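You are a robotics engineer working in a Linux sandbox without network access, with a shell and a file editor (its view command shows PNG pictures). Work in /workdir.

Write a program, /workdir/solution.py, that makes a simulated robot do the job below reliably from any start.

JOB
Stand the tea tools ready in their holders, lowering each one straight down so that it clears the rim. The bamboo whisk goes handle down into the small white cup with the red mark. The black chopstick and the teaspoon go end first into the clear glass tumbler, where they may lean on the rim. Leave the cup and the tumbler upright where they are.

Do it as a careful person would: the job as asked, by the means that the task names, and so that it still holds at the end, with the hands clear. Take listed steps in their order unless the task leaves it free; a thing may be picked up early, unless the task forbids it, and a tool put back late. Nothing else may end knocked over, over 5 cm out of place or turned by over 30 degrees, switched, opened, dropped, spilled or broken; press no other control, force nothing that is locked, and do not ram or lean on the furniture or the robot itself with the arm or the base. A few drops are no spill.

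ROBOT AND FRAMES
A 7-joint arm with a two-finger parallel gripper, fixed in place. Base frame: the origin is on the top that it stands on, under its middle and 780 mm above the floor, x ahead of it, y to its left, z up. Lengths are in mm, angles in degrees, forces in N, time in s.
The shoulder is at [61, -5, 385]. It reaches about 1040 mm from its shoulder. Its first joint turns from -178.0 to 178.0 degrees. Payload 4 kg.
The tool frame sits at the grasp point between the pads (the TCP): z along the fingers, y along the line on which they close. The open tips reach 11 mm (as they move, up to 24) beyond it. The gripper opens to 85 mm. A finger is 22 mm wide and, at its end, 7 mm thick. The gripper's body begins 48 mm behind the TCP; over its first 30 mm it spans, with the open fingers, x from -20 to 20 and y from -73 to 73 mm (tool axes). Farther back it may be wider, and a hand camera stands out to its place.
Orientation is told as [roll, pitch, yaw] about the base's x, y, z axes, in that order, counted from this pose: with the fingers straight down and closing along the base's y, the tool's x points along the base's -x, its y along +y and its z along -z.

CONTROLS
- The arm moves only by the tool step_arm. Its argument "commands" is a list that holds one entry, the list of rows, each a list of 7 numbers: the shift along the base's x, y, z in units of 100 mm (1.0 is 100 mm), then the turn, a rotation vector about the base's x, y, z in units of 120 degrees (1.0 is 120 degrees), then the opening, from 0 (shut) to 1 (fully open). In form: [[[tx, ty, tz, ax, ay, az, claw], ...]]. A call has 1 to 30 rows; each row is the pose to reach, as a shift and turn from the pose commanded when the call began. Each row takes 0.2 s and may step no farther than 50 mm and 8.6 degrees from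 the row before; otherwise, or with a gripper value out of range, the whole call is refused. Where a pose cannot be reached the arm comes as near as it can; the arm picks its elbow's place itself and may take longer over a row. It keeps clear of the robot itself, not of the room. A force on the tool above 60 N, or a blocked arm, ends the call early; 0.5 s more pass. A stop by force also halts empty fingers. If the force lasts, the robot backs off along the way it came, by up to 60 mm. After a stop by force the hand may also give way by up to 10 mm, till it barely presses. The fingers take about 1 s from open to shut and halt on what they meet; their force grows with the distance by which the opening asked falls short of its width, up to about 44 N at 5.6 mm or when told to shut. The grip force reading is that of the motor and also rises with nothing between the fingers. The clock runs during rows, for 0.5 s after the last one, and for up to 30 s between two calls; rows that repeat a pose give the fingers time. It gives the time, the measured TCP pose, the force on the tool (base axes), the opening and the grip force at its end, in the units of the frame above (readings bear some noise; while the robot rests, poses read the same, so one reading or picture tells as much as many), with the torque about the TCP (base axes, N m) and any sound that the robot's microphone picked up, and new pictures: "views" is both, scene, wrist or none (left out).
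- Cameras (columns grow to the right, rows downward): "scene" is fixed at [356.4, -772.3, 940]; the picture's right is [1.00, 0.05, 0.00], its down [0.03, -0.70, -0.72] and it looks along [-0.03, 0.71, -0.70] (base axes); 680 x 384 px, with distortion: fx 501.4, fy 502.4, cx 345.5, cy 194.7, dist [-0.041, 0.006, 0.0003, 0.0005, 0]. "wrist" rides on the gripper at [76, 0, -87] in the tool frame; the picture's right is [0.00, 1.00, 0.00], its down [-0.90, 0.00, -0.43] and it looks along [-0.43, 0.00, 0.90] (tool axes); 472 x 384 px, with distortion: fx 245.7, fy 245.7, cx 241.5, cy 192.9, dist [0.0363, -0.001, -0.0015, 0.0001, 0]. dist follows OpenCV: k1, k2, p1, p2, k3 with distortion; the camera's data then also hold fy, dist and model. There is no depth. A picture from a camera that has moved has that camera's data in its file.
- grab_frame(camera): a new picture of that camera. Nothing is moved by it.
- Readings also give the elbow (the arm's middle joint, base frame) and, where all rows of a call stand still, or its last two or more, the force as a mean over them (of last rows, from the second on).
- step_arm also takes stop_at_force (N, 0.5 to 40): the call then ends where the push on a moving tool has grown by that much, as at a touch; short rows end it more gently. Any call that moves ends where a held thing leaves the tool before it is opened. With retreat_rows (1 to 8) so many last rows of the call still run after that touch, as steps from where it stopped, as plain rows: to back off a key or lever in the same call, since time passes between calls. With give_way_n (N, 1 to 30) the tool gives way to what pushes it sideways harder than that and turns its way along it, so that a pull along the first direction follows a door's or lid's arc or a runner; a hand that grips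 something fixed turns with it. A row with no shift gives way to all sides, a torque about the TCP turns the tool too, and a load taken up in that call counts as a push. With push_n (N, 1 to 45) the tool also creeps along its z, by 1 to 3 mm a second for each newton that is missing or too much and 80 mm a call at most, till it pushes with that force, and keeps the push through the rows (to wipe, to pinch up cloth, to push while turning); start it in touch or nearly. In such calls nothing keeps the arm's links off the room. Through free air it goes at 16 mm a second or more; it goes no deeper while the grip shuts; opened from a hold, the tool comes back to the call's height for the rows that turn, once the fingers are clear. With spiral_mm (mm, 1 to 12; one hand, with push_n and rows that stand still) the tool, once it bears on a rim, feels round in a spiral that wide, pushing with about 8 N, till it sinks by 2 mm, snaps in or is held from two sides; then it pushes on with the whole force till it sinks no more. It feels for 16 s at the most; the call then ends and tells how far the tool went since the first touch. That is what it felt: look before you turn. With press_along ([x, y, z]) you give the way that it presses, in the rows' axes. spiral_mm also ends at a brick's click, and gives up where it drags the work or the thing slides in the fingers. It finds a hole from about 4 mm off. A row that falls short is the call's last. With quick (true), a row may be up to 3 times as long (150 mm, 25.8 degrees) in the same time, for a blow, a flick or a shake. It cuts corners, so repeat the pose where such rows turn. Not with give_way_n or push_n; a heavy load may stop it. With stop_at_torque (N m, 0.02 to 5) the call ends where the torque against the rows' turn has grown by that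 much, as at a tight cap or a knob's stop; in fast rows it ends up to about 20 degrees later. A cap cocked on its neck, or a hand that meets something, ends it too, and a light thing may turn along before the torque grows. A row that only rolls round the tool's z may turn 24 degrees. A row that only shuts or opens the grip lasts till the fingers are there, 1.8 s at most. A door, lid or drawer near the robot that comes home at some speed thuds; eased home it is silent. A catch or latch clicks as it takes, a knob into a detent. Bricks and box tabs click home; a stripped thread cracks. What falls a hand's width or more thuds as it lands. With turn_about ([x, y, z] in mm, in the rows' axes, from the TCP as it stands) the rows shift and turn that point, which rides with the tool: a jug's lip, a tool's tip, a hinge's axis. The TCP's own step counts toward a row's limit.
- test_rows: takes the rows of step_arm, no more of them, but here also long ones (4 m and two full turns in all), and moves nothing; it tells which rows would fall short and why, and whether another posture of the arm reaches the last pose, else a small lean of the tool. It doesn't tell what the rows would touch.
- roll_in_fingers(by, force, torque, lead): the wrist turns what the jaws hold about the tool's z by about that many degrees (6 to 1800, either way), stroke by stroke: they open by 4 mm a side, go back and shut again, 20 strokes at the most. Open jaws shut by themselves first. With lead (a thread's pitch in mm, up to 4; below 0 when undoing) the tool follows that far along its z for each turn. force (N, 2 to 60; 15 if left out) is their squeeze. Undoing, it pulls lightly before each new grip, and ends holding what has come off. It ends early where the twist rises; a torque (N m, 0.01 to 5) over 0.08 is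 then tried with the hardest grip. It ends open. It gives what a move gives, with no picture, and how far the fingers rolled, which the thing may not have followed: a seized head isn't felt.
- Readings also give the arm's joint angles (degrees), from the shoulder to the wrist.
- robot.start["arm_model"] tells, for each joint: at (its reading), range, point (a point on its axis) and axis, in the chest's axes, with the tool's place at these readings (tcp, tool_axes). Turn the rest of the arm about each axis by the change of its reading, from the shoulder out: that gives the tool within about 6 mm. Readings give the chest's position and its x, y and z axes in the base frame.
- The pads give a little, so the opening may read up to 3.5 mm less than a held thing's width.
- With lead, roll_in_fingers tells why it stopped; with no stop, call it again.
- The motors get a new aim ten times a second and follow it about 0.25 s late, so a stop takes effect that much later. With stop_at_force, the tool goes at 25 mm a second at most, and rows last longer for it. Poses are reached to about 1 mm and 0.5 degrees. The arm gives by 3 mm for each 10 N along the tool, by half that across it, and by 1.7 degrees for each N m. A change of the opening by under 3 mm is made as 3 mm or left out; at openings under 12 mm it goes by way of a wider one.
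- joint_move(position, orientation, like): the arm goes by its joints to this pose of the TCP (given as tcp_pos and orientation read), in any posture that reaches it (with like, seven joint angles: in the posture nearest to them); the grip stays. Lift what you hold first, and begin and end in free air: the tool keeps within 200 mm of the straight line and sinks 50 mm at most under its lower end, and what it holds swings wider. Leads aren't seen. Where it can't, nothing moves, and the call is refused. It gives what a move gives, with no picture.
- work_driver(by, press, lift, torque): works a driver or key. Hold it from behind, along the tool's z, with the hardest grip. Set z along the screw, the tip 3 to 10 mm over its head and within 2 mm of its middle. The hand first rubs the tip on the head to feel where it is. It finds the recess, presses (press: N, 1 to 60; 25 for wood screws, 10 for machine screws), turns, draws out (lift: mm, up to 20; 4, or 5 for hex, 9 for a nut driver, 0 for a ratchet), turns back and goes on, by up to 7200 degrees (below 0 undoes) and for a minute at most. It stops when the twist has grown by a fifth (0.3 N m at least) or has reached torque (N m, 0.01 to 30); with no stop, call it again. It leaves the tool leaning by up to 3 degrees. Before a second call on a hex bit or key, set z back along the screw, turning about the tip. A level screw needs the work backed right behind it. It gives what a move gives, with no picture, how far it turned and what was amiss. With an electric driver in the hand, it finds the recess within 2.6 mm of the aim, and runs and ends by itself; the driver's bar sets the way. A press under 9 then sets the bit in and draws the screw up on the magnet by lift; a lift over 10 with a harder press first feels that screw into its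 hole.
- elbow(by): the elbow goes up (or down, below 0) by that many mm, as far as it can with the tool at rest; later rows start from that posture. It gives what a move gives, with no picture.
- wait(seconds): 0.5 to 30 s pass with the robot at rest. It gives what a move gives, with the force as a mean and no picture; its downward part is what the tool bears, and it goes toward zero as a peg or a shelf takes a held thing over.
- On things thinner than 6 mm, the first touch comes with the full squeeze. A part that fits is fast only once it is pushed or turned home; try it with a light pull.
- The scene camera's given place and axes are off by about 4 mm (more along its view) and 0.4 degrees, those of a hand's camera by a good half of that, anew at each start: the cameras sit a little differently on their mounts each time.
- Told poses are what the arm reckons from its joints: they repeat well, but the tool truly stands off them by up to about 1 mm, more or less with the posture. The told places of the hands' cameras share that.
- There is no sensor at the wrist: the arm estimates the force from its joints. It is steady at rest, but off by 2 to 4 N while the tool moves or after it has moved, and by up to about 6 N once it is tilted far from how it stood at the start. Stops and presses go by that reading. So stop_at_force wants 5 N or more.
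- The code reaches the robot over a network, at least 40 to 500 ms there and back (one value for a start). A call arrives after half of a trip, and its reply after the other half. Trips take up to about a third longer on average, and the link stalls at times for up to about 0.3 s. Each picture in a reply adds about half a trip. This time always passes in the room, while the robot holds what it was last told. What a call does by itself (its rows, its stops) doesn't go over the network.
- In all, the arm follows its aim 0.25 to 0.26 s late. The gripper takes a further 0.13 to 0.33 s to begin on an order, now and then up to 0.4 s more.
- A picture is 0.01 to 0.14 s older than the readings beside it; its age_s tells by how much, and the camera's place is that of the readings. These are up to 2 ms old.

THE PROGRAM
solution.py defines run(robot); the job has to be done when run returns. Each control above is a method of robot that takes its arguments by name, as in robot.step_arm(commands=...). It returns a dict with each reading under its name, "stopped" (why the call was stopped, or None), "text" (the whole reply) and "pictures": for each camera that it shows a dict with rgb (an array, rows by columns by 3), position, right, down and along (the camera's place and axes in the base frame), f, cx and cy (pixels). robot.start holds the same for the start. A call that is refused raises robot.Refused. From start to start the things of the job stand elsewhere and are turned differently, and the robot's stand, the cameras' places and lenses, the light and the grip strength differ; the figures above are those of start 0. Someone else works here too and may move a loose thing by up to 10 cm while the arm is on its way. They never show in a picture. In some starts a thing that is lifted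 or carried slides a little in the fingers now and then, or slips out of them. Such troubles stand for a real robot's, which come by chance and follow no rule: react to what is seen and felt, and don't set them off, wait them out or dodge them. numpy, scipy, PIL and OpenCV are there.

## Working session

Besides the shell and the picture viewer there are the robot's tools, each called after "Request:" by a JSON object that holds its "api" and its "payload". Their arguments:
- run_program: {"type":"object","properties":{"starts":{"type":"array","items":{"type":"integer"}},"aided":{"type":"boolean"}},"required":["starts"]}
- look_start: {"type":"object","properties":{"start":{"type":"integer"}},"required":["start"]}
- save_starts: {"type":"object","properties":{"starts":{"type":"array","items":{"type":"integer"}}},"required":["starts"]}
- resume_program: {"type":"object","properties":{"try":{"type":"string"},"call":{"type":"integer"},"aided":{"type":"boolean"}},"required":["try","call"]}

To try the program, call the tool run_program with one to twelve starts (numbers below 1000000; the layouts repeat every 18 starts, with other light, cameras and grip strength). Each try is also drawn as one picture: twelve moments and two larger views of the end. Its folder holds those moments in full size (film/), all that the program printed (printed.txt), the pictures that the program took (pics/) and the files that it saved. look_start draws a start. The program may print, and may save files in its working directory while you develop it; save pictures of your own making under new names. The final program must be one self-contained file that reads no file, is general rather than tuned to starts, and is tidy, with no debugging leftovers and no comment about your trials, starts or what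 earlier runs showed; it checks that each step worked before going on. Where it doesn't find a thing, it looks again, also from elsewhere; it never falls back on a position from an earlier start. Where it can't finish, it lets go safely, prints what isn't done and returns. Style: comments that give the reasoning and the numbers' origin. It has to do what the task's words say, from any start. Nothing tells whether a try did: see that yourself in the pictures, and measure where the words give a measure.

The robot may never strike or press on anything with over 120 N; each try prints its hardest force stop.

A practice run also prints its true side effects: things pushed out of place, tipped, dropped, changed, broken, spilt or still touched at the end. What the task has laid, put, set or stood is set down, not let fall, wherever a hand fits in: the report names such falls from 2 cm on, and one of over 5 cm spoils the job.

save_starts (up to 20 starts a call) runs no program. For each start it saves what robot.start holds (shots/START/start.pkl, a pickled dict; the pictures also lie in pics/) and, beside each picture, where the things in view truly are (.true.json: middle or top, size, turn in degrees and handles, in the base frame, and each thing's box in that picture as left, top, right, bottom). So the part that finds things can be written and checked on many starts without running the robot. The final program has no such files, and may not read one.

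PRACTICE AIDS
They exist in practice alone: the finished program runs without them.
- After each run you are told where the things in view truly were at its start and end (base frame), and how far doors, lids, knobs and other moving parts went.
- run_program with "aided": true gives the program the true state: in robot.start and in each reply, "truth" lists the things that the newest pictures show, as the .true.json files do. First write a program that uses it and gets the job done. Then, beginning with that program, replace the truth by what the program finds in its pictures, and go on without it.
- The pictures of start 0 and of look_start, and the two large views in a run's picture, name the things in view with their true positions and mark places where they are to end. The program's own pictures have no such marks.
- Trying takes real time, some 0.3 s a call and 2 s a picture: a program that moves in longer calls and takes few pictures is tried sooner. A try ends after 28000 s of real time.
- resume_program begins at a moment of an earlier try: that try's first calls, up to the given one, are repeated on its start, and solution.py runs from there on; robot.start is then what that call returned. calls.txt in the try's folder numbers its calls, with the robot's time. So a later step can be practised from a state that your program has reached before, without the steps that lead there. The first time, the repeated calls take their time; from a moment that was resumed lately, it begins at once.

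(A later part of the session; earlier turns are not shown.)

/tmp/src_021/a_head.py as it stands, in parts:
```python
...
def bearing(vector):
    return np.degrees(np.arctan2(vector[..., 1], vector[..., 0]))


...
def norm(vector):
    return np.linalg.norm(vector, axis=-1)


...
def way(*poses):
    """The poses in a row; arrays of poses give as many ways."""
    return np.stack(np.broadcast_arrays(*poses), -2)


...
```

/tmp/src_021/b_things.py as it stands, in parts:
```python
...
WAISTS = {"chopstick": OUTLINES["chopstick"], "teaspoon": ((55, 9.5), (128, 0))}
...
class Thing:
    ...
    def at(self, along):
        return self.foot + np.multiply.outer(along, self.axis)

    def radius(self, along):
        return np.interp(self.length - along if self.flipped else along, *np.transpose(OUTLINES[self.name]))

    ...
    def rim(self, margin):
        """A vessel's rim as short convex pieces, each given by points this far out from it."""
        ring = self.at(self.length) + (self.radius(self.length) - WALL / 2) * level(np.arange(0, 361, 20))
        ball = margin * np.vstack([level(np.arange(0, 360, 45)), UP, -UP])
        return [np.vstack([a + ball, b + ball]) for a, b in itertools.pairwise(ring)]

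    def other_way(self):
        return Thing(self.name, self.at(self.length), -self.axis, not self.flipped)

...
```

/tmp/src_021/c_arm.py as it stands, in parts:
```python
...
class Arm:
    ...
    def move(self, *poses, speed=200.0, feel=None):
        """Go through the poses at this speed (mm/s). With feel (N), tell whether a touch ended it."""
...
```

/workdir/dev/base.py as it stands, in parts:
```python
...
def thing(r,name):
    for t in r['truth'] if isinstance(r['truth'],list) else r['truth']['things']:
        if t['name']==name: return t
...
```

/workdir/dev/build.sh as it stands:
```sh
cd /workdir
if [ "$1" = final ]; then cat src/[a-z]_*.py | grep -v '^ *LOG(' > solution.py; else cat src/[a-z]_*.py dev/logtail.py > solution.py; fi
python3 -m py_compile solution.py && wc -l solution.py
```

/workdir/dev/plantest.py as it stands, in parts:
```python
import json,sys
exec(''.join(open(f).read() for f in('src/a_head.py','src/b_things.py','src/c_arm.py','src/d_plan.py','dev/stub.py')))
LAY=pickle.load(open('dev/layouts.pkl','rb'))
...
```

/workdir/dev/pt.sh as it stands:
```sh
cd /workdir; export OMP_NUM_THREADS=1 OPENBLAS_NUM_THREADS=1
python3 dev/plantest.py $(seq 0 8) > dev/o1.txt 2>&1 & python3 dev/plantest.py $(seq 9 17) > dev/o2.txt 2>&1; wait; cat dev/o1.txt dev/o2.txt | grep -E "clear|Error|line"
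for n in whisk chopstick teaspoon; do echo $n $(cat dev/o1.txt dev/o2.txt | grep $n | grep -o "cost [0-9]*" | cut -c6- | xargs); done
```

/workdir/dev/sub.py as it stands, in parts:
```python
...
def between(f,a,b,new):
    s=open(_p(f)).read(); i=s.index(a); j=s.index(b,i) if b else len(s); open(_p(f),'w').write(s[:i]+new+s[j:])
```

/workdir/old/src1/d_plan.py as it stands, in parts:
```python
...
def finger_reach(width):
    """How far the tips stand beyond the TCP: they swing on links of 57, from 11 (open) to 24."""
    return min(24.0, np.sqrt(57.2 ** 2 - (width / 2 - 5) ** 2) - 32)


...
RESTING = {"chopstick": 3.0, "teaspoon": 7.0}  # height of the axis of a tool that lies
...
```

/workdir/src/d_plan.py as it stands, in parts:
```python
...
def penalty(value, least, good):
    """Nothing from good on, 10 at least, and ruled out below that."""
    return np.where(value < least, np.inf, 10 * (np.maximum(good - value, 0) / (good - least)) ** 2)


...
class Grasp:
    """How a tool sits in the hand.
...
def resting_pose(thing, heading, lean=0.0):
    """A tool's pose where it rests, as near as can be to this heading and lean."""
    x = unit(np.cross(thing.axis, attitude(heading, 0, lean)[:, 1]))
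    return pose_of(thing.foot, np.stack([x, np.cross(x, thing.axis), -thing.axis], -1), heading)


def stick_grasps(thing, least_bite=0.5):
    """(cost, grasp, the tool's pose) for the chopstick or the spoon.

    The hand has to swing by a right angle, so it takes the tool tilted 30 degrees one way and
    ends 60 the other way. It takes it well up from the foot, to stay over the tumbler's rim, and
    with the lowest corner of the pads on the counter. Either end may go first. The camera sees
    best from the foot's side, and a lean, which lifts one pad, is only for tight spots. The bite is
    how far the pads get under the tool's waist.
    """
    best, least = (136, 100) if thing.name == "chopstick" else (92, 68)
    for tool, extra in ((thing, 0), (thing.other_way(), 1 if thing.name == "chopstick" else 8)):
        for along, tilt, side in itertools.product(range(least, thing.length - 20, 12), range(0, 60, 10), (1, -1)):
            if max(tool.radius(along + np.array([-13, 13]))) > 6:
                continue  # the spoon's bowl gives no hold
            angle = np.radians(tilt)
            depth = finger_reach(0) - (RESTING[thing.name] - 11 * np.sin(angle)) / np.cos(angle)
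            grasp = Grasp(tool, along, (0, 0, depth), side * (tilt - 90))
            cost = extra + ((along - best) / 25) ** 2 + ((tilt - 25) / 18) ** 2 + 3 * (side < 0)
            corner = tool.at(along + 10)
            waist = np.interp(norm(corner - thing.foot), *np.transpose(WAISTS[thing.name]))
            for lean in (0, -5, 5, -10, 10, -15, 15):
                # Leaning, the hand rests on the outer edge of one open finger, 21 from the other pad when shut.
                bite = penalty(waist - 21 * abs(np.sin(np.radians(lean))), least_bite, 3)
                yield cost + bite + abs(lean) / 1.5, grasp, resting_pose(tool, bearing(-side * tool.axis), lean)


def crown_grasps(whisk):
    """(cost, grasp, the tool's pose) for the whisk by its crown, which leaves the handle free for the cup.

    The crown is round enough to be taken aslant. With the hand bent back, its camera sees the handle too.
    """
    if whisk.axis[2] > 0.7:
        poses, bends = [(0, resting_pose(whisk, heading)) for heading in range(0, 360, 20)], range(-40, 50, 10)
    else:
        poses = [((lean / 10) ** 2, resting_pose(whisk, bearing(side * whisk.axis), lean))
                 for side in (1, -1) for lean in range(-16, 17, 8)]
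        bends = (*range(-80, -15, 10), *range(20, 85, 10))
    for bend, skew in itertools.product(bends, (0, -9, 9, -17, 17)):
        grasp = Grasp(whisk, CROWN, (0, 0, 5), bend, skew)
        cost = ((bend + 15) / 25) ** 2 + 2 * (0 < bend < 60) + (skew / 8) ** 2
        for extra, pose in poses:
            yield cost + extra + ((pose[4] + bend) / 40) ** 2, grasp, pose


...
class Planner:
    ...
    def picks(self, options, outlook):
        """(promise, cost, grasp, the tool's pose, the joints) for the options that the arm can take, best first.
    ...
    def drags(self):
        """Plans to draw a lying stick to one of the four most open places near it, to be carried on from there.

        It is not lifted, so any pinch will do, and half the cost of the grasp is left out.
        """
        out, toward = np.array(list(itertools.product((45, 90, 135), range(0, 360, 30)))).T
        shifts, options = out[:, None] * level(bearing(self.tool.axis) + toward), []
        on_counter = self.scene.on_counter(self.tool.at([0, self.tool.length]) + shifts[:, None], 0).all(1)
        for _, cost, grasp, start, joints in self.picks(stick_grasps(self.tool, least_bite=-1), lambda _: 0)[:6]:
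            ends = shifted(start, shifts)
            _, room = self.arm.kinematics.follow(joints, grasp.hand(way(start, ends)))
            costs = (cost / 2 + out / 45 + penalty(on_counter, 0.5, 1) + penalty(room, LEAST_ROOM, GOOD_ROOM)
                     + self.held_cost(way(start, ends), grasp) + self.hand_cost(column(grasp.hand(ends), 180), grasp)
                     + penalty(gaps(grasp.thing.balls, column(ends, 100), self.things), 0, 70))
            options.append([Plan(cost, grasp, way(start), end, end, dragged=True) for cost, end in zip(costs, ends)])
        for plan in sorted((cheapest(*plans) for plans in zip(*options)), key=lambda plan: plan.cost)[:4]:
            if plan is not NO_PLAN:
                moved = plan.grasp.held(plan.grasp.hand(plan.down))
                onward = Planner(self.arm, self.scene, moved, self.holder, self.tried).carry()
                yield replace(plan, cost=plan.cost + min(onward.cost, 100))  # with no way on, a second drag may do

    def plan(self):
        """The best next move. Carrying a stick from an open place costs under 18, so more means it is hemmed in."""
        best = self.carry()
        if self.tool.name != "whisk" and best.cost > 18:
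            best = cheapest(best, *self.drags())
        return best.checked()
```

```bash
cd /workdir; export OMP_NUM_THREADS=1 OPENBLAS_NUM_THREADS=1; cat > /tmp/ed.py <<'E'
import sys; sys.path.insert(0,'dev'); from sub import *
f='src/d_plan.py'
between(f,'def stick_grasps(','def crown_grasps(','''def pinches(stick):
    """(cost, grasp, the tool's pose) for the ways to pinch the chopstick or the spoon where it lies.

    The lowest corner of the pads is set on the counter, and has to get under the stick's waist.
    The camera sees best from the foot's side. A lean, which lifts one pad, is only for tight spots.
    """
    leans = np.array([0, -5, 5, -10, 10, -15, 15])
    for tool, side in itertools.product((stick, stick.other_way()), (1, -1)):
        poses = [resting_pose(tool, bearing(-side * tool.axis), lean) for lean in leans]
        for along, tilt in itertools.product(range(20, stick.length - 20, 12), range(0, 60, 10)):
            if max(tool.radius(along + np.array([-13, 13]))) > tool.radius(along) + 2:
                continue  # where the spoon flares, the pads would slide off
            angle = np.radians(tilt)
            depth = finger_reach(0) - (RESTING[stick.name] - 11 * np.sin(angle)) / np.cos(angle)
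            grasp = Grasp(tool, along, (0, 0, depth), side * (tilt - 90))
            waist = np.interp(norm(tool.at(along + 10) - stick.foot), *np.transpose(WAISTS[stick.name]))
            # Leaning, the hand rests on the outer edge of one open finger, 9 behind its pad.
            bites = waist - ((grasp.spread + grasp.width) / 2 + 6) * abs(np.sin(np.radians(leans)))
            costs = penalty(bites, 0.2, 3) + abs(leans) / 1.5 + 3 * (side < 0)
            yield from zip(costs, itertools.repeat(grasp), poses)


def stick_grasps(stick):
    """The pinches that will do to stand a stick in the tumbler; either end may go first.

    The hand has to swing by a right angle, so it best takes the stick tilted 25 degrees one way and
    ends 65 the other way. It takes it well up from the foot, to stay over the tumbler's rim. The
    spoon's bowl gives too little hold for that, and going last it makes the spoon top-heavy.
    """
    best, least, backward = (136, 100, 1) if stick.name == "chopstick" else (92, 68, 8)
    for cost, grasp, pose in pinches(stick):
        if grasp.along >= least and grasp.width < 12:
            cost += backward * grasp.thing.flipped + ((grasp.along - best) / 25) ** 2
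            yield cost + ((abs(grasp.bend) - 65) / 18) ** 2, grasp, pose


''')
sub(f,'one open finger, 9 behind its pad','one open finger, 6 behind its pad')
sub(f,'''        """Plans to draw a lying stick to one of the four most open places near it, to be carried on from there.

        It is not lifted, so any pinch will do, and half the cost of the grasp is left out.
        """''','''        """Plans to draw a stick by any pinch to the four most open places near it, to be carried on from there."""''')
sub(f,'self.picks(stick_grasps(self.tool, least_bite=-1), lambda _: 0)[:6]','self.picks(pinches(self.tool), lambda _: 0)[:6]')
sub(f,'(cost / 2 + out / 45','(cost + 4 + out / 45')
E
python3 /tmp/ed.py;  sh dev/pt.sh; cat dev/o1.txt dev/o2.txt | grep -v whisk; awk 'length>120' src/*.py
```

```text
whisk 0 0 3 9 3 3 3 7 8 5 3 3 2 18 4 2 6 6
chopstick 2 2 3 2 5 3 2 2 4 2 2 3 3 3 2 2 3 2
teaspoon 10 10 11 17 8 7 16 10 8 10 11 8 9 14 7 8 11 10
 0 chopstick flip 0 along 140 pick [-135   20    0] gap 25 room 21 | cost 2.5 h -75 off 9 toolgap 72 lean 35>150 top 116 gap 25,25,25 room 14 t 2.1
 0 teaspoon  flip 0 along 104 pick [-135   10    0] gap 25 room 44 | cost 10.4 h -120 off 17 toolgap 10 lean 0>60 top 136 gap 25,15,15 room 19 t 1.9
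 1 chopstick flip 0 along 140 pick [-135   20    0] gap 24 room 15 | cost 2.0 h -120 off 9 toolgap 72 lean 35>150 top 116 gap 25,25,25 room 16 t 4.7
 1 teaspoon  flip 0 along 104 pick [-37  10   0] gap 25 room 15 | cost 10.0 h -120 off 17 toolgap 10 lean 0>60 top 116 gap 25,15,15 room 15 t 2.7
 2 chopstick flip 0 along 128 pick [-135   20    0] gap 19 room 15 | cost 3.0 h -105 off 9 toolgap 71 lean 35>150 top 136 gap 25,25,16 room 12 t 3.5
 2 teaspoon  flip 0 along 104 pick [170  20   0] gap 25 room 20 | cost 11.3 h -120 off 17 toolgap 10 lean 10>60 top 136 gap 25,20,12 room 20 t 3.3
 3 chopstick flip 0 along 140 pick [-130   20    0] gap 25 room 19 | cost 2.2 h -120 off 9 toolgap 72 lean 35>150 top 116 gap 25,25,25 room 17 t 4.8
 3 teaspoon  flip 1 along  80 pick [-58  40   0] gap 25 room 14 | cost 17.5 h -135 off 17 toolgap 10 lean 0>-135 top 136 gap 25,12,12 room 14 t 1.5
 4 chopstick flip 0 along 140 pick [78 20  0] gap 25 room 14 | cost 5.1 h 30 off 9 toolgap 72 lean 35>120 top 171 gap 25,25,25 room 10 t 2.8
 4 teaspoon  flip 0 along 104 pick [-180   20    0] gap 20 room 38 | cost 8.6 h -150 off 17 toolgap 10 lean 10>30 top 136 gap 25,20,12 room 28 t 3.1
 5 chopstick flip 0 along 164 pick [-135   30    0] gap 22 room 15 | cost 3.3 h -120 off 9 toolgap 72 lean 35>150 top 116 gap 25,25,25 room 16 t 4.1
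 5 teaspoon  DRAG flip 0 along  20 pick [ 461 -147   24  -45    0    0] gap 8 by [ 35. 130.] cst 20.4 t 17.5 direct inf
 5 teaspoon  flip 0 along 104 pick [-45  20   0] gap 25 room 14 | cost 7.9 h -120 off 17 toolgap 10 lean 10>60 top 116 gap 25,20,12 room 13 t 4.5
 6 chopstick flip 0 along 140 pick [-142   20    0] gap 19 room 15 | cost 2.9 h -105 off 9 toolgap 72 lean 35>150 top 116 gap 25,25,25 room 12 t 4.0
 6 teaspoon  flip 0 along 104 pick [-42  10   0] gap 19 room 8 | cost 16.0 h -120 off 17 toolgap 10 lean 0>60 top 136 gap 25,15,15 room 8 t 3.2
 7 chopstick flip 0 along 140 pick [-135   30    0] gap 25 room 19 | cost 2.3 h -120 off 9 toolgap 72 lean 35>150 top 116 gap 25,25,25 room 16 t 5.0
 7 teaspoon  flip 0 along 104 pick [-135   10    0] gap 25 room 44 | cost 10.4 h -120 off 17 toolgap 10 lean 0>60 top 136 gap 25,15,15 room 24 t 2.5
 8 chopstick flip 1 along 128 pick [-142   20    0] gap 25 room 14 | cost 4.4 h -105 off 9 toolgap 72 lean 35>150 top 116 gap 25,25,17 room 14 t 4.0
 8 teaspoon  flip 0 along 104 pick [-135   20    0] gap 20 room 39 | cost 8.6 h -120 off 17 toolgap 9 lean 10>60 top 136 gap 25,20,12 room 25 t 2.9
/workdir/dev/plantest.py:36: RuntimeWarning: invalid value encountered in arccos
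  if not quiet or p.cost>quiet: print(f"{s:2d} {name:9s} flip {int(g.thing.flipped)} along {g.along:3.0f} pick {np.round(hand[3:]).astype(int)} gap {gaps(hb,column(hand,150),pl.things):.0f} room {r1:.0f} | cost {p.cost:.1f} h {p.down[3]:.0f} off {norm(p.down[:2]-pl.holder.foot[:2]):.0f} toolgap {gaps(g.thing.balls,column(p.down,80),pl.others):.0f} lean {np.degrees(np.arccos(up[2])):.0f}>{bearing(up):.0f} top {p.route[:,2].max():.0f} gap {gaps(hb,g.hand(p.route[2:]),pl.things):.0f},{gaps(hb,g.hand(p.down)[None],pl.things):.0f},{gaps(hb,g.leaving(g.hand(p.final)),pl.things):.0f} room {r2:.0f} t {t1:.1f}")
 9 chopstick flip 0 along 140 pick [-135   20    0] gap 25 room 15 | cost 2.2 h -105 off 9 toolgap 71 lean 35>150 top 136 gap 25,25,25 room 15 t 4.6
 9 teaspoon  flip 0 along 104 pick [-122   10    0] gap 25 room 44 | cost 10.2 h -120 off 17 toolgap 10 lean 0>60 top 136 gap 25,15,15 room 25 t 1.7
10 chopstick flip 0 along 140 pick [-131   20    0] gap 25 room 15 | cost 2.3 h -105 off 9 toolgap 71 lean 35>150 top 136 gap 25,25,25 room 14 t 4.0
10 teaspoon  flip 0 along 104 pick [44 10  0] gap 21 room 31 | cost 11.0 h -135 off 17 toolgap 7 lean 0>45 top 116 gap 25,15,15 room 22 t 1.8
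11 chopstick flip 1 along 140 pick [-125   20    0] gap 25 room 13 | cost 3.8 h -135 off 9 toolgap 72 lean 35>150 top 136 gap 25,25,25 room 13 t 5.0
11 teaspoon  flip 0 along 104 pick [-117   20    0] gap 25 room 37 | cost 8.2 h -120 off 17 toolgap 9 lean 10>60 top 136 gap 25,20,12 room 26 t 2.2
12 chopstick flip 0 along 164 pick [-132   30    0] gap 21 room 13 | cost 3.7 h -105 off 9 toolgap 72 lean 35>-180 top 136 gap 25,25,25 room 16 t 2.5
12 teaspoon  flip 0 along  92 pick [-122   40    0] gap 12 room 32 | cost 9.8 h -90 off 17 toolgap 10 lean 0>-90 top 136 gap 25,16,16 room 29 t 1.2
13 chopstick flip 1 along 128 pick [135  30   0] gap 25 room 27 | cost 3.6 h 120 off 9 toolgap 72 lean 35>-150 top 136 gap 25,25,20 room 18 t 3.7
13 teaspoon  flip 0 along 104 pick [155  10   0] gap 25 room 33 | cost 14.7 h 120 off 17 toolgap 9 lean 0>-60 top 136 gap 25,15,15 room 32 t 2.8
14 chopstick flip 0 along 140 pick [-135   20    0] gap 25 room 15 | cost 2.1 h -120 off 9 toolgap 71 lean 35>150 top 136 gap 25,25,25 room 15 t 6.5
14 teaspoon  flip 0 along  92 pick [-66  30   0] gap 25 room 22 | cost 7.0 h -120 off 17 toolgap 10 lean 0>125 top 116 gap 25,16,16 room 22 t 3.4
15 chopstick flip 0 along 140 pick [-135   20    0] gap 25 room 15 | cost 2.8 h -105 off 9 toolgap 72 lean 35>150 top 136 gap 25,25,25 room 12 t 4.0
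15 teaspoon  flip 0 along 104 pick [-135   20    0] gap 20 room 39 | cost 8.6 h -120 off 17 toolgap 10 lean 10>60 top 136 gap 25,20,12 room 20 t 3.2
16 chopstick flip 0 along 128 pick [-135   20    0] gap 17 room 15 | cost 3.4 h -120 off 9 toolgap 72 lean 35>150 top 136 gap 25,25,16 room 12 t 4.3
16 teaspoon  flip 0 along 104 pick [-24  10   0] gap 25 room 12 | cost 11.2 h -120 off 17 toolgap 10 lean 0>60 top 116 gap 25,15,15 room 12 t 2.9
17 chopstick flip 0 along 140 pick [-135   30    0] gap 25 room 19 | cost 2.3 h -105 off 9 toolgap 72 lean 35>150 top 116 gap 25,25,25 room 18 t 4.3
17 teaspoon  flip 0 along 104 pick [-135   10    0] gap 25 room 44 | cost 10.4 h -120 off 17 toolgap 10 lean 0>60 top 136 gap 25,15,15 room 22 t 2.7
```

```bash
cd /workdir; export OMP_NUM_THREADS=1 OPENBLAS_NUM_THREADS=1; cat > /tmp/ed.py <<'E'
import sys; sys.path.insert(0,'dev'); from sub import *
f='src/d_plan.py'
sub(f,'"""The best next move. Carrying a stick from an open place costs under 18, so more means it is hemmed in."""','"""The best next move. To drag a stick costs 5 or more, and to carry it from an open place about 10."""')
sub(f,'best.cost > 18','best.cost > 15')
E
python3 /tmp/ed.py; (python3 dev/plantest.py 3 6 13 2>&1| grep teasp; python3 dev/plantest2.py chopstick 0 54 ) > dev/o1.txt 2>&1 & python3 dev/plantest2.py teaspoon 0 54 2>&1 | grep -v -e Warn -e "if not quiet"; wait; grep -v -e Warn -e "if not quiet" dev/o1.txt; cat dev/logtail.py
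```

```text
Still running in the background as job /tmp/bash_jobs.1000/0dc513f5f0ac (pid 9196).
```

```bash
cat /tmp/bash_jobs.1000/0dc513f5f0ac/stdout /tmp/bash_jobs.1000/0dc513f5f0ac/stderr
```

```text
 0 teaspoon  DRAG flip 1 along  32 pick [498 -57  26 -23  10   0] gap 25 by [-54.  72.] cst 20.2 t 20.3 direct 30.4
 3 teaspoon  DRAG flip 0 along  68 pick [440 -35  25  -8  10 -10] gap 13 by [27. 36.] cst 25.2 t 13.6 direct 38.2
 5 teaspoon  DRAG flip 0 along  20 pick [ 444 -115   24  -33    0   -5] gap 6 by [49. 76.] cst 27.8 t 15.4 direct 43.7
 6 teaspoon  DRAG flip 0 along  68 pick [381 -35  24 -45   0   0] gap 25 by [44. 12.] cst 19.2 t 20.9 direct 22.6
 7 teaspoon  DRAG flip 1 along 116 pick [526 -57  26   2  20  -5] gap 14 by [-71. 115.] cst 27.2 t 11.7 direct 34.2
 9 teaspoon  DRAG flip 1 along  44 pick [464 -54  25 -80  40   0] gap 21 by [-15.  89.] cst 13.9 t 14.1 direct 17.6
10 teaspoon  DRAG flip 1 along  68 pick [551 -49  24  54   0   0] gap 22 by [-36.  27.] cst 15.3 t 7.8 direct 25.1
14 teaspoon  DRAG flip 1 along 116 pick [428 -40  24 -50   0   0] gap 20 by [-15.  89.] cst 14.7 t 15.0 direct 31.1
15 teaspoon  DRAG flip 1 along  32 pick [497  27  24  16   0   0] gap 25 by [-44.  11.] cst 20.5 t 17.4 direct 24.2
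19 teaspoon  DRAG flip 1 along 116 pick [403  20  24  22   0   0] gap 25 by [ -7. -45.] cst 12.7 t 12.5 direct 21.0
24 teaspoon  DRAG flip 1 along 116 pick [ 417  -97   26 -178   20    0] gap 13 by [-4. 90.] cst 29.0 t 11.3 direct 45.4
26 teaspoon  DRAG flip 0 along  92 pick [546 -58  24  77   0   0] gap 22 by [-33.  31.] cst 13.5 t 12.1 direct 24.1
27 teaspoon  DRAG flip 0 along  68 pick [541  20  24 -64   0   0] gap 25 by [-45.   3.] cst 13.4 t 14.6 direct 23.0
28 teaspoon there is no clear way to take it to its place 0 0.48534107208251953
    [ 538. -102.    6.] 12 24.0 dish
30 teaspoon  DRAG flip 0 along  32 pick [555 -54  24  33   0   0] gap 14 by [-45.  -3.] cst 32.6 t 7.0 direct 41.1
31 teaspoon  DRAG flip 0 along  20 pick [616 146  24 -10   0   0] gap 25 by [29. 35.] cst 16.5 t 12.8 direct inf
32 teaspoon  DRAG flip 0 along  68 pick [514 -88  24 -15   0 -10] gap 6 by [-36. 130.] cst 50.4 t 13.8 direct inf
33 teaspoon  DRAG flip 0 along  68 pick [567 -93  26 -88  10   0] gap 21 by [-47.  77.] cst 15.9 t 10.1 direct 16.8
37 teaspoon  DRAG flip 0 along  20 pick [542  16  26  73  20   0] gap 21 by [-31.  33.] cst 16.5 t 11.8 direct 24.3
38 teaspoon  DRAG flip 1 along  68 pick [551  -7  24 -59   0   0] gap 23 by [-78.  44.] cst 13.7 t 9.0 direct 16.4
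40 teaspoon  DRAG flip 1 along 116 pick [ 351 -445   24   21    0    0] gap 11 by [-35.  28.] cst 18.7 t 5.4 direct inf
41 teaspoon  DRAG flip 1 along  32 pick [501 -83  26 -62  10   0] gap 22 by [ 2. 45.] cst 15.6 t 10.4 direct 17.1
42 teaspoon  DRAG flip 0 along  20 pick [471 -73  24  71   0   0] gap 25 by [29. 85.] cst 16.9 t 10.3 direct 21.7
45 teaspoon  DRAG flip 1 along  56 pick [505 -74  24 -68  50   0] gap 24 by [-51. 125.] cst 15.8 t 14.1 direct 18.5
48 teaspoon there is no clear way to take it to its place 0 0.6203763484954834
    [ 522. -165.    6.] -148 24.0 mixing bowl
teaspoon fail 2 of 54 [11. 17.] 11.5s
 3 teaspoon  DRAG flip 1 along  44 pick [479 -61  25 -58  40   0] gap 25 by [-3. 90.] cst 13.6 t 14.0 direct 17.5
 3 teaspoon  flip 0 along  92 pick [122  30   0] gap 25 room 34 | cost 7.5 h 60 off 17 toolgap 10 lean 0>-120 top 136 gap 25,16,16 room 26 t 3.6
 6 teaspoon  flip 0 along 104 pick [-42  10   0] gap 19 room 8 | cost 16.0 h -120 off 17 toolgap 10 lean 0>60 top 136 gap 25,15,15 room 8 t 19.1
13 teaspoon  flip 0 along 104 pick [155  10   0] gap 25 room 33 | cost 14.7 h 120 off 17 toolgap 9 lean 0>-60 top 136 gap 25,15,15 room 32 t 2.7
11 chopstick DRAG flip 1 along  20 pick [ 193 -101   25 -176   40    0] gap 25 by [-25.  37.] cst 12.8 t 17.4 direct 16.4
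32 chopstick DRAG flip 0 along  80 pick [ 292  -72   26 -190   20    0] gap 18 by [-15.  42.] cst 12.8 t 19.4 direct 21.4
45 chopstick DRAG flip 1 along  44 pick [220 -45  26 147  30   0] gap 25 by [-49. -76.] cst 13.4 t 12.3 direct 17.5
48 chopstick DRAG flip 1 along 104 pick [267 -61  26 167  20   0] gap 24 by [-10. -44.] cst 13.3 t 14.7 direct 17.7
chopstick fail 0 of 54 [5. 7.] 4.9s


import pickle, time
class Logger:
    def __init__(s,robot): s.robot=robot; s.start=robot.start; s.Refused=robot.Refused; s.log=[dict(robot.start,call='start',tag='start')]; s.tag='survey'; s.state=robot.start; s.events=[]
    def __getattr__(s,name):
        def f(**kw):
            r=getattr(s.robot,name)(**kw)
            if not isinstance(r,dict): return r
            if 'tcp_pos' in r: s.state=r
            if name=='test_rows': return r
            e={k:v for k,v in s.state.items() if k not in('pictures','truth')}; e.update(r); e.update(call=name,tag=s.tag,kw=kw)
            e['pictures']={c:{k:v for k,v in p.items() if k!='rgb'} for c,p in r.get('pictures',{}).items()}
            s.log.append(e)
            return r
        return f
    def save(s):
        s.log[0]['pictures']={c:{k:v for k,v in p.items() if k!='rgb'} for c,p in s.start['pictures'].items()}
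        s.log[0]['events']=s.events
        pickle.dump(s.log,open('log.pkl','wb'))
def _fmt(a):
    if isinstance(a,Thing): return f"<{a.name[:5]} {a.middle[0]:.0f},{a.middle[1]:.0f},{a.middle[2]:.0f} t{np.degrees(np.arccos(np.clip(a.axis[2],-1,1))):.0f} h{bearing(-a.axis):.0f}>"
    if isinstance(a,Plan): g=a.grasp; return f"cost {a.cost:.1f} flip {int(g.thing.flipped)} along {g.along} hand {np.round(g.hand(a.route[0])[3:])} to {np.round(g.hand(a.down))} final {np.round(a.final[4:])}"
    if isinstance(a,np.ndarray): return str(a.round(1))
    if isinstance(a,(float,np.floating)): return f"{a:.2f}"
    return str(a)
def _plain(t): return (t.name,t.foot,t.axis)
def LOG(*a):
    r=_robot.state
    print(len(_robot.log)-1,f"t{r['time']:.0f}",*map(_fmt,a),*([f"| w {r['opening']} F {r['contact_force'][2]}"] if a[0] in('touch','grip','above','placed','open') else []),file=_notes,flush=True)
    if _scene: _robot.events.append(dict(i=len(_robot.log)-1,args=[_plain(x) if isinstance(x,Thing) else _fmt(x) if isinstance(x,Plan) else x for x in a],mount=_scene[0].mount.copy(),known={k:_plain(t) for k,t in _scene[0].known.items()},obstacles=[_plain(t) for t in _scene[0].obstacles]))
_scene=[]; _survey=Scene.survey; _sb=Setback.__init__
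def survey(self):
    _scene[:]=[self]; _robot.tag='survey'; _survey(self); _robot.tag=''
    LOG('survey',len(self.sweep),self.mount,*self.known.values(),[t.name[:3] for t in self.obstacles])
Scene.survey=survey
def sb(self,why): _sb(self,why); LOG('SETBACK',why[:60])
Setback.__init__=sb
_run=run
def run(robot):
    global _robot,_notes
    _robot=Logger(robot); _notes=open('notes.txt','w')
    try: _run(_robot)
    finally: _robot.save()
```

```bash
cd /workdir; sed -i 's/return f"cost {a.cost:.1f} flip/return f"{"DRAG "*a.dragged}cost {a.cost:.1f} flip/' dev/logtail.py; python3 --version; sh dev/build.sh
```

```text
Python 3.13.15
1660 solution.py
```

Request:
{"api": "resume_program", "payload": {"try": "022_start650003", "call": 343}}

```text
start 650003: the program ran to its end; ended at 790 s after 269 calls; force stops 0; side effects: none; picture: runs/024_start650003/film.png
truly, at the start (base frame, mm): bamboo whisk middle [477.0, 96.0, 54.0], turned -159.0 degrees; sake cup top [721.0, 217.0, 5.0], turned -90.0 degrees; teaspoon middle [426.0, -112.0, 7.0], turned -45.0 degrees; chopstick middle [342.0, -58.0, 4.0], turned -135.0 degrees; steel mixing bowl middle [578.0, -266.0, 49.0], turned -135.0 degrees; tumbler middle [355.0, -155.0, 46.0], turned 126.0 degrees; small dish middle [633.0, -33.0, 12.0], turned -65.0 degrees; small dish middle [698.0, -96.0, 12.0], turned -135.0 degrees; plastic cup middle [574.0, 175.0, 146.0], turned -135.0 degrees; plastic cup middle [574.0, 175.0, 141.0], turned -135.0 degrees; plastic cup middle [574.0, 175.0, 136.0], turned -135.0 degrees; plastic cup middle [574.0, 175.0, 131.0], turned -135.0 degrees; plastic cup middle [574.0, 175.0, 126.0], turned -135.0 degrees; plastic cup middle [574.0, 175.0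, 121.0], turned -135.0 degrees; tea bowl middle [685.0, 69.0, 30.0], turned -135.0 degrees; plastic cup middle [574.0, 175.0, 116.0], turned -135.0 degrees
truly, at the end (base frame, mm): bamboo whisk middle [723.0, 215.0, 59.0], turned -98.0 degrees; teaspoon middle [346.0, -183.0, 79.0], turned 106.0 degrees; tumbler top [355.0, -156.0, 12.0], turned 126.0 degrees; chopstick middle [318.0, -136.0, 102.0], turned -30.0 degrees; tumbler middle [355.0, -156.0, 46.0], turned 126.0 degrees; steel mixing bowl middle [578.0, -266.0, 49.0], turned -135.0 degrees; plastic glove middle [196.0, -241.0, 2.0], its own corners [[163.0, -123.0, 0.0], [53.0, -215.0, 0.0], [122.0, -340.0, 16.0], [316.0, -269.0, 10.0]], 100% lying open; plastic glove middle [195.0, -252.0, 0.0], its own corners [[141.0, -126.0, 0.0], [49.0, -239.0, 0.0], [126.0, -366.0, 1.0], [329.0, -324.0, 0.0]], 100% lying open; small dish middle [633.0, -33.0, 12.0], turned -65.0 degrees; plastic glove middle [383.0, -472.0, 0.0], its own corners [[289.0, -340.0, 0.0], [223.0, -484.0, 1.0], [421.0, -616.0, 0.0], [548.0, -442.0, 0.0]], 100% lying open; plastic glove middle [390.0, -473.0, 1.0], its own corners [[354.0, -334.0, 0.0], [237.0, -448.0, 1.0], [411.0, -614.0, 6.0], [544.0, -462.0, 6.0]], 100% lying open; small dish middle [698.0, -96.0, 12.0], turned -135.0 degrees; plastic cup middle [574.0, 175.0, 146.0], turned -135.0 degrees; plastic cup middle [574.0, 175.0, 141.0], turned -135.0 degrees; plastic cup middle [574.0, 175.0, 136.0], turned -135.0 degrees; plastic cup middle [574.0, 175.0, 131.0], turned -135.0 degrees
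truly, parts that move: kettle lid turns from 0 (shut) to 82 (open) degrees: -0 at the start, -0 to -0 on the way, -0 at the end; kettle switch turns from 0 (shut) to 14 (open) degrees: 0 at the start, 0 to 0 on the way, 0 at the end
The whisk stands in the cup.
The chopstick stands in the tumbler.
The teaspoon stands in the tumbler.
```

Request:
{"api": "run_program", "payload": {"starts": [149,167,165]}}

```text
start 149: the program ran to its end; ended at 545 s after 402 calls; force stops 0; side effects: none; picture: runs/025_start149/film.png
truly, at the start (base frame, mm): bamboo whisk middle [477.0, 96.0, 54.0], turned -159.0 degrees; sake cup top [721.0, 216.0, 5.0], turned -90.0 degrees; teaspoon middle [426.0, -112.0, 7.0], turned -45.0 degrees; tumbler top [355.0, -156.0, 12.0], turned 126.0 degrees; chopstick middle [342.0, -58.0, 4.0], turned -135.0 degrees; steel mixing bowl middle [578.0, -266.0, 49.0], turned -135.0 degrees; tumbler middle [355.0, -156.0, 46.0], turned 126.0 degrees; small dish middle [633.0, -33.0, 12.0], turned -65.0 degrees; small dish middle [698.0, -96.0, 12.0], turned -135.0 degrees; plastic glove middle [390.0, -473.0, 1.0], its own corners [[354.0, -334.0, 0.0], [237.0, -449.0, 1.0], [411.0, -615.0, 6.0], [544.0, -462.0, 6.0]], 100% lying open; plastic glove middle [383.0, -472.0, 0.0], its own corners [[289.0, -340.0, 0.0], [223.0, -484.0, 1.0], [420.0, -616.0, 0.0], [547.0, -442.0, 0.0]], 100% lying open; plastic glove middle [196.0, -241.0, 2.0], its own corners [[163.0, -123.0, 0.0], [53.0, -215.0, 0.0], [121.0, -340.0, 16.0], [316.0, -269.0, 10.0]], 100% lying open; plastic glove middle [195.0, -252.0, 0.0], its own corners [[141.0, -126.0, 0.0], [49.0, -239.0, 0.0], [126.0, -366.0, 1.0], [329.0, -324.0, 0.0]],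 100% lying open
truly, at the end (base frame, mm): bamboo whisk middle [724.0, 217.0, 59.0], turned -159.0 degrees; sake cup top [721.0, 216.0, 5.0], turned -90.0 degrees; teaspoon middle [367.0, -158.0, 66.0], turned -163.0 degrees; tumbler top [352.0, -160.0, 12.0], turned 127.0 degrees; chopstick middle [315.0, -140.0, 103.0], turned -23.0 degrees; tumbler middle [352.0, -160.0, 46.0], turned 127.0 degrees; steel mixing bowl middle [578.0, -266.0, 49.0], turned -135.0 degrees; plastic glove middle [196.0, -241.0, 2.0], its own corners [[163.0, -123.0, 0.0], [53.0, -215.0, 0.0], [121.0, -340.0, 16.0], [316.0, -269.0, 10.0]], 100% lying open; plastic glove middle [195.0, -252.0, 0.0], its own corners [[141.0, -126.0, 0.0], [49.0, -239.0, 0.0], [126.0, -366.0, 1.0], [329.0, -324.0, 0.0]], 100% lying open; plastic glove middle [383.0, -472.0, 0.0], its own corners [[289.0, -340.0, 0.0], [223.0, -484.0, 1.0], [420.0, -616.0, 0.0], [547.0, -442.0, 0.0]], 100% lying open; plastic glove middle [390.0, -473.0, 1.0], its own corners [[354.0, -334.0, 0.0], [237.0, -449.0, 1.0], [411.0, -615.0, 6.0], [544.0, -462.0, 6.0]], 100% lying open; small dish middle [633.0, -33.0, 12.0], turned -65.0 degrees; small dish middle [698.0, -96.0, 12.0], turned -135.0 degrees
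truly, parts that move: kettle lid turns from 0 (shut) to 82 (open) degrees: -0 at the start, -0 to -0 on the way, -0 at the end; kettle switch turns from 0 (shut) to 14 (open) degrees: 0 at the start, 0 to 0 on the way, 0 at the end
The teaspoon needs another attempt: it is no longer where it was.
The whisk stands in the cup.
The chopstick stands in the tumbler.
The teaspoon stands in the tumbler.

start 167: the program ran to its end; ended at 709 s after 471 calls; force stops 0; side effects: none; picture: runs/025_start167/film.png
truly, at the start (base frame, mm): bamboo whisk middle [477.0, 96.0, 54.0], turned -159.0 degrees; sake cup top [721.0, 217.0, 5.0], turned -90.0 degrees; teaspoon middle [426.0, -112.0, 7.0], turned -45.0 degrees; chopstick middle [342.0, -58.0, 4.0], turned -135.0 degrees; plastic cup middle [574.0, 175.0, 146.0], turned -135.0 degrees; plastic cup middle [574.0, 175.0, 141.0], turned -135.0 degrees; plastic cup middle [574.0, 175.0, 136.0], turned -135.0 degrees; plastic cup middle [574.0, 175.0, 131.0], turned -135.0 degrees; plastic cup middle [574.0, 175.0, 126.0], turned -135.0 degrees; plastic cup middle [574.0, 175.0, 121.0], turned -135.0 degrees; plastic cup middle [574.0, 175.0, 116.0], turned -135.0 degrees; plastic cup middle [574.0, 175.0, 111.0], turned -135.0 degrees; plastic cup middle [574.0, 175.0, 106.0], turned -135.0 degrees; plastic cup middle [574.0, 175.0, 101.0], turned -135.0 degrees; plastic cup middle [574.0, 175.0, 96.0], turned -135.0 degrees; plastic cup middle [574.0, 175.0, 92.0], turned -135.0 degrees
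truly, at the end (base frame, mm): bamboo whisk middle [721.0, 218.0, 59.0], turned -159.0 degrees; sake cup top [721.0, 217.0, 5.0], turned -90.0 degrees; teaspoon middle [363.0, -145.0, 68.0], turned -117.0 degrees; tumbler top [355.0, -155.0, 12.0], turned 126.0 degrees; chopstick middle [319.0, -134.0, 103.0], turned -29.0 degrees; tumbler middle [355.0, -155.0, 46.0], turned 126.0 degrees; steel mixing bowl middle [578.0, -266.0, 49.0], turned -135.0 degrees; plastic glove middle [196.0, -241.0, 2.0], its own corners [[163.0, -123.0, 0.0], [53.0, -215.0, 0.0], [122.0, -340.0, 16.0], [316.0, -269.0, 10.0]], 100% lying open; plastic glove middle [195.0, -252.0, 0.0], its own corners [[141.0, -126.0, 0.0], [49.0, -239.0, 0.0], [126.0, -366.0, 1.0], [329.0, -324.0, 0.0]], 100% lying open; small dish middle [633.0, -33.0, 12.0], turned -65.0 degrees; plastic cup middle [574.0, 175.0, 146.0], turned -135.0 degrees; plastic cup middle [574.0, 175.0, 141.0], turned -135.0 degrees; plastic cup middle [574.0, 175.0, 136.0], turned -135.0 degrees; plastic cup middle [574.0, 175.0, 131.0], turned -135.0 degrees; plastic glove middle [383.0, -472.0, 0.0], its own corners [[289.0, -340.0, 0.0], [223.0, -484.0, 1.0], [421.0, -616.0, 0.0], [548.0, -442.0, 0.0]], 100% lying open; plastic cup middle [574.0, 175.0, 126.0], turned -135.0 degrees
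truly, parts that move: kettle switch turns from 0 (shut) to 14 (open) degrees: 0 at the start, 0 to 0 on the way, 0 at the end; kettle lid turns from 0 (shut) to 82 (open) degrees: -0 at the start, -0 to -0 on the way, -0 at the end
The teaspoon needs another attempt: it is no longer where it was.
The teaspoon needs another attempt: the move ended early (stopped in row 1: the held thing left the tool; the commanded pose is now the measured one).
The whisk stands in the cup.
The chopstick stands in the tumbler.
The teaspoon stands in the tumbler.

start 165: the program ran to its end; ended at 556 s after 376 calls; force stops 0; side effects: none; picture: runs/025_start165/film.png
truly, at the start (base frame, mm): bamboo whisk middle [497.0, 46.0, 54.0], turned 41.0 degrees; sake cup top [737.0, 274.0, 5.0], turned 154.0 degrees; teaspoon middle [474.0, -53.0, 7.0], turned 122.0 degrees; tumbler top [401.0, -134.0, 12.0], turned -163.0 degrees; chopstick middle [368.0, 21.0, 4.0], turned -130.0 degrees; steel mixing bowl middle [613.0, -231.0, 49.0], turned -135.0 degrees; tumbler middle [401.0, -134.0, 46.0], turned -163.0 degrees; small dish middle [669.0, 3.0, 12.0], turned -65.0 degrees; small dish middle [734.0, -61.0, 12.0], turned -135.0 degrees; plastic cup middle [609.0, 210.0, 146.0], turned -135.0 degrees; plastic cup middle [609.0, 210.0, 141.0], turned -135.0 degrees; plastic cup middle [609.0, 210.0, 136.0], turned -135.0 degrees; plastic cup middle [609.0, 210.0, 131.0], turned -135.0 degrees; plastic cup middle [609.0, 210.0, 126.0], turned -135.0 degrees; plastic cup middle [609.0, 210.0, 121.0], turned -135.0 degrees; plastic cup middle [609.0, 210.0, 116.0], turned -135.0 degrees
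truly, at the end (base frame, mm): bamboo whisk middle [728.0, 270.0, 59.0], turned -23.0 degrees; sake cup top [737.0, 274.0, 5.0], turned 154.0 degrees; teaspoon middle [384.0, -161.0, 80.0], turned 58.0 degrees; tumbler top [401.0, -134.0, 12.0], turned -163.0 degrees; chopstick middle [364.0, -114.0, 102.0], turned -31.0 degrees; plastic glove middle [231.0, -205.0, 2.0], its own corners [[198.0, -88.0, 0.0], [88.0, -180.0, 0.0], [157.0, -305.0, 16.0], [351.0, -233.0, 10.0]], 100% lying open; plastic glove middle [230.0, -217.0, 0.0], its own corners [[176.0, -90.0, 0.0], [84.0, -204.0, 0.0], [162.0, -331.0, 1.0], [365.0, -288.0, 0.0]], 100% lying open; tumbler middle [401.0, -134.0, 46.0], turned -163.0 degrees; plastic glove middle [419.0, -437.0, 0.0], its own corners [[324.0, -304.0, 0.0], [258.0, -449.0, 1.0], [456.0, -580.0, 0.0], [583.0, -407.0, 0.0]], 100% lying open; plastic glove middle [425.0, -438.0, 1.0], its own corners [[390.0, -299.0, 0.0], [272.0, -413.0, 1.0], [446.0, -579.0, 6.0], [580.0, -427.0, 6.0]], 100% lying open; steel mixing bowl middle [613.0, -231.0, 49.0], turned -135.0 degrees; kitchen scale middle [25.0, -421.0, 9.0], turned -132.0 degrees; kettle lid middle [209.0, -641.0, 215.0], turned to -0.0 degrees (shut 0.0, open 82.0)
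truly, parts that move: kettle lid turns from 0 (shut) to 82 (open) degrees: -0 at the start, -0 to -0 on the way, -0 at the end; kettle switch turns from 0 (shut) to 14 (open) degrees: 0 at the start, 0 to 0 on the way, 0 at the end
The whisk stands in the cup.
The chopstick stands in the tumbler.
The teaspoon stands in the tumbler.
```

```bash
cd /workdir; for r in 024_start650003 025_start149 025_start167 025_start165; do echo == $r; awk '/look teaspoon/{f=1} f' runs/$r/notes.txt | grep -v -e "look tumbler" -e "look cup" -e "look whisk" -e "look chop" | cut -c1-170; done
```

```text
== 024_start650003
78 t580 look teaspoon 0.38 <teasp 437,-101,6 t90 h-21>
79 t583 plan DRAG cost 16.5 flip 0 along 32 hand [-21.  10.   0.] to [502. -29.  26. -21.  10.   0.] final [90.  0.]
83 t603 close 100 0.22 [-0.8 -2.   0. ] 0.28 1.00
85 t605 close 45 0.26 [-0.5 -1.2  0. ] 1.60 1.00
87 t611 touch -1.85 | w 42.4 F 0.5
89 t614 grip 25.82 | w 28.0 F 1.7
91 t620 open | w 41.6 F -1.0
112 t652 look teaspoon 0.40 <teasp 468,-16,6 t90 h-21>
112 t652 plan cost 12.6 flip 0 along 104 hand [-21.  10.  -0.] to [ 340. -188.  119. -120.  -80.   -0.] final [0. 0.]
116 t663 close 100 0.32 [0.4 0.9 0. ] -1.43 1.00
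118 t665 close 45 0.25 [0.7 1.7 0. ] -3.37 1.00
120 t671 touch 0.05 | w 24.0 F -0.5
122 t673 grip 7.86 | w 8.3 F 0.7
126 t685 above | w 8.3 F 1.3
129 t694 touch -1.35 | w 2.9 F 2.3
131 t697 placed | w 2.9 F 0.4
132 t698 open | w 24.0 F 0.7
149 t724 look teaspoon 0.08 <teasp 454,-328,6 t90 h44>
189 t790 look teaspoon 0.06 <teasp 327,-235,6 t90 h36>
== 025_start149
146 t281 look teaspoon 0.37 <teasp 428,-111,6 t90 h-45>
146 t281 plan DRAG cost 20.6 flip 0 along 20 hand [-45.   0.   0.] to [498. -16.  24. -45.   0.   0.] final [90.  0.]
150 t307 close 100 0.23 [0.1 0.1 0. ] 6.58 1.00
152 t308 close 45 0.07 [-1.8 -1.7  0. ] -1.77 1.00
152 t308 SETBACK it is no longer where it was
152 t308 open | w 43.7 F -0.5
166 t331 look teaspoon 0.32 <teasp 427,-110,6 t90 h-44>
167 t334 plan DRAG cost 24.0 flip 0 along 20 hand [-44.  10.  -5.] to [484. -54.  25. -44.  10.  -5.] final [90. -5.]
171 t359 close 100 0.25 [-0.8 -0.8  0. ] 1.09 1.00
173 t361 close 45 0.27 [-0.5 -0.5  0. ] 5.49 1.00
175 t366 touch 0.23 | w 44.3 F -0.9
177 t369 grip 28.00 | w 28.5 F 0.8
179 t375 open | w 43.7 F -2.3
197 t400 look teaspoon 0.41 <teasp 451,-21,6 t90 h-42>
198 t404 plan cost 12.4 flip 0 along 104 hand [-42.  10.   0.] to [ 347. -189.  119. -105.  -80.   -0.] final [0. 0.]
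202 t414 close 100 0.38 [-0.3 -0.3  0. ] -0.34 1.00
204 t415 close 45 0.33 [-0.8 -0.8  0. ] -0.63 1.00
206 t421 touch 0.05 | w 24.5 F 0.2
208 t424 grip 7.86 | w 2.8 F 4.7
212 t435 above | w 2.8 F 0.1
215 t445 touch -1.35 | w 2.8 F 1.8
217 t447 placed | w 2.8 F 0.2
218 t449 open | w 23.9 F 0.2
235 t475 look teaspoon 0.10 <teasp 328,-231,6 t90 h38>
278 t545 look teaspoon 0.08 <teasp 442,-339,6 t90 h55>
== 025_start167
157 t322 look teaspoon 0.32 <teasp 427,-113,6 t90 h-45>
157 t322 plan DRAG cost 22.0 flip 0 along 20 hand [-45.  -0.  -0.] to [496. -17.  24. -45.  -0.  -0.] final [90.  0.]
161 t346 close 100 0.19 [0.2 0.2 0. ] 4.86 1.00
163 t349 close 45 0.06 [-0.4 -0.4  0. ] -2.95 1.00
163 t349 SETBACK it is no longer where it was
163 t349 open | w 44.0 F -1.0
181 t380 look teaspoon 0.32 <teasp 427,-113,6 t90 h-45>
182 t384 plan DRAG cost 24.7 flip 0 along 20 hand [-45.  10.  -5.] to [484. -58.  25. -45.  10.  -5.] final [90. -5.]
186 t408 close 100 0.27 [-0.3 -0.3  0. ] 1.32 1.00
188 t410 close 45 0.24 [-0.2 -0.2  0. ] 6.47 1.00
190 t416 touch 0.23 | w 44.9 F 1.3
192 t419 grip 28.00 | w 28.4 F 1.6
194 t426 open | w 44.0 F 0.7
208 t451 look teaspoon 0.34 <teasp 449,-26,6 t90 h-44>
208 t451 plan cost 12.6 flip 0 along 104 hand [-44.  10.  -0.] to [ 338. -190.  119. -120.  -80.   -0.] final [0. 0.]
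212 t463 close 100 0.28 [-0.8 -0.8  0. ] -0.96 1.00
214 t465 close 45 0.29 [-1.4 -1.5  0. ] -1.02 1.00
216 t471 touch -0.05 | w 24.4 F 2.8
218 t474 grip 7.86 | w 8.4 F 1.9
220 t476 SETBACK the move ended early (stopped in row 1: the held thing left 
221 t478 open | w 24.0 F 0.1
238 t507 look teaspoon 0.35 <teasp 445,-22,6 t90 h-44>
239 t510 plan cost 15.7 flip 0 along 104 hand [-44.  10.   0.] to [ 338. -190.  119. -120.  -80.   -0.] final [0. 0.]
243 t543 close 100 0.25 [-0.7 -0.7  0. ] -0.50 1.00
245 t545 close 45 0.26 [-0.8 -0.9  0. ] -0.24 1.00
247 t551 touch 0.15 | w 23.5 F 1.9
249 t554 grip 7.86 | w 8.4 F 1.3
253 t567 above | w 8.4 F 0.8
256 t576 touch -1.95 | w 8.4 F 1.4
258 t579 placed | w 8.4 F -0.1
259 t581 open | w 24.4 F 0.2
275 t609 look teaspoon 0.12 <teasp 426,-357,6 t90 h51>
283 t624 look teaspoon 0.11 <teasp 334,-230,6 t90 h38>
331 t709 look teaspoon 0.06 <teasp 323,-239,6 t90 h35>
== 025_start165
157 t331 look teaspoon 0.40 <teasp 473,-53,6 t90 h122>
157 t331 plan DRAG cost 14.9 flip 1 along 56 hand [-58.  30.   0.] to [472.  35.  26. -58.  30.   0.] final [90.  0.]
161 t355 close 100 0.24 [0.5 0.3 0. ] -2.15 1.00
163 t357 close 45 0.21 [-0.4 -0.2  0. ] -2.74 1.00
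165 t363 touch 0.12 | w 22.4 F 1.1
167 t366 grip 6.77 | w 6.8 F 0.7
169 t372 open | w 21.9 F 0.1
187 t404 look teaspoon 0.39 <teasp 470,36,6 t90 h120>
188 t407 plan cost 7.5 flip 0 along 92 hand [120.  30.  -0.] to [ 402. -131.  116.   60.  -60.   -0.] final [0. 0.]
192 t418 close 100 0.48 [0. 0. 0.] 0.00 1.00
194 t420 close 45 0.48 [-0.2 -0.1  0. ] 0.25 1.00
196 t427 touch -0.08 | w 24.0 F 1.8
198 t430 grip 7.21 | w 8.0 F 1.9
202 t443 above | w 8.0 F 2.2
205 t453 touch -1.01 | w 8.0 F 3.0
207 t456 placed | w 8.0 F 1.2
208 t458 open | w 23.6 F 1.7
224 t484 look teaspoon 0.06 <teasp 470,-310,6 t90 h55>
263 t556 look teaspoon 0.06 <teasp 472,-307,6 t90 h56>
```

```bash
cd /workdir; grep "look tumbler" runs/025_start149/notes.txt; cat dev/load.py; python3 dev/load.py 4 1 25_149:150,152,171,173; sed -n '/^def refined/,/^def /p' src/e_see.py
```

```text
88 t176 look tumbler 0.89 <tumbl 358,-154,46 t0 h-180>
125 t254 look tumbler 0.75 <tumbl 356,-154,46 t0 h-180>
137 t271 look tumbler 0.77 <tumbl 356,-154,46 t0 h-180>
160 t322 look tumbler 0.79 <tumbl 356,-154,46 t0 h-180>
189 t391 look tumbler 0.82 <tumbl 356,-154,46 t0 h-180>
229 t468 look tumbler 0.70 <tumbl 354,-158,46 t0 h-180>
255 t514 look tumbler 0.73 <tumbl 354,-158,46 t0 h-180>
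272 t538 look tumbler 0.72 <tumbl 354,-158,46 t0 h-180>
import pickle,glob,cv2,sys,os,numpy as np
def rundir(run):
    run=str(run)
    if '_' in run:
        a,b=run.split('_'); return f'/workdir/runs/{int(a):03d}_start{b}'
    return glob.glob(f'/workdir/runs/{int(run):03d}_*')[0]
def load(run):
    d=rundir(run)
    L=pickle.load(open(d+'/log.pkl','rb'))
    for cam in('wrist','scene'):
        fs=sorted(glob.glob(f'{d}/pics/*_{cam}.png'),key=lambda f:int(os.path.basename(f).split('_')[0]))
        es=[r for r in L if cam in r['pictures']]
        assert len(fs)>=len(es),(d,len(fs),len(es))
        for r,f in zip(es,fs[len(fs)-len(es):]): r['pictures'][cam]['file']=f
    for i,r in enumerate(L): r['i']=i
    return L
def pic(r,cam=None):
    cam=cam or list(r['pictures'])[0]
    p=dict(r['pictures'][cam]); p['rgb']=cv2.imread(p['file'])[:,:,::-1].copy(); return p
if __name__=='__main__':
    from mont import mont
    ims=[]
    for a in sys.argv[3:]:
        run,idx=a.split(':'); L=load(run)
        for i in idx.split(','):
            for r in ([L[int(i)]] if i.isdigit() else [r for r in L if r['pictures'] and r['tag'].startswith(i.replace('_',' '))]):
                im=pic(r)['rgb'][:,:,::-1].copy(); cv2.putText(im,f"{run}:{r['i']} {r['tag']}",(3,12),0,.4,(0,255,0)); ims.append(im if im.shape[1]<500 else cv2.resize(im,None,fx=472/680,fy=472/680))
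    mont(ims,int(sys.argv[1]),'/workdir/dev/v.png',float(sys.argv[2]))
def refined(views, tool, free=False, leash=np.inf):
    """(score, tool) at the best fit nearby; the score fades to nothing over the length of the leash.

    The tool's lower end stays at its height; if it is free, the other need not.
    """
    def places(tries):
        directions = Rotation.from_rotvec(tries[:, 3:] * (1 if free else UP) * 2 / tool.length).apply(tool.axis)
        shifts = tries[:, :3] + tries[:, 2:3] * tool.axis * tool.length / 60  # a long thing is least sure along itself
        shifts[:, 2] = (abs(directions[:, 2]) - abs(tool.axis[2])) * tool.length / 2
        return tool.middle + shifts - directions * tool.length / 2, directions

    def judge(feet, directions):
        strayed = np.maximum(norm(feet - tool.foot), norm(feet + tool.length * directions - tool.at(tool.length)))
        return fit_scores(views, tool.name, feet, directions) * np.maximum(1 - strayed / leash, 0)

    return best_place(tool.name, places, judge, 40)


def whisk_in_hand(view, whisk, hand):
```

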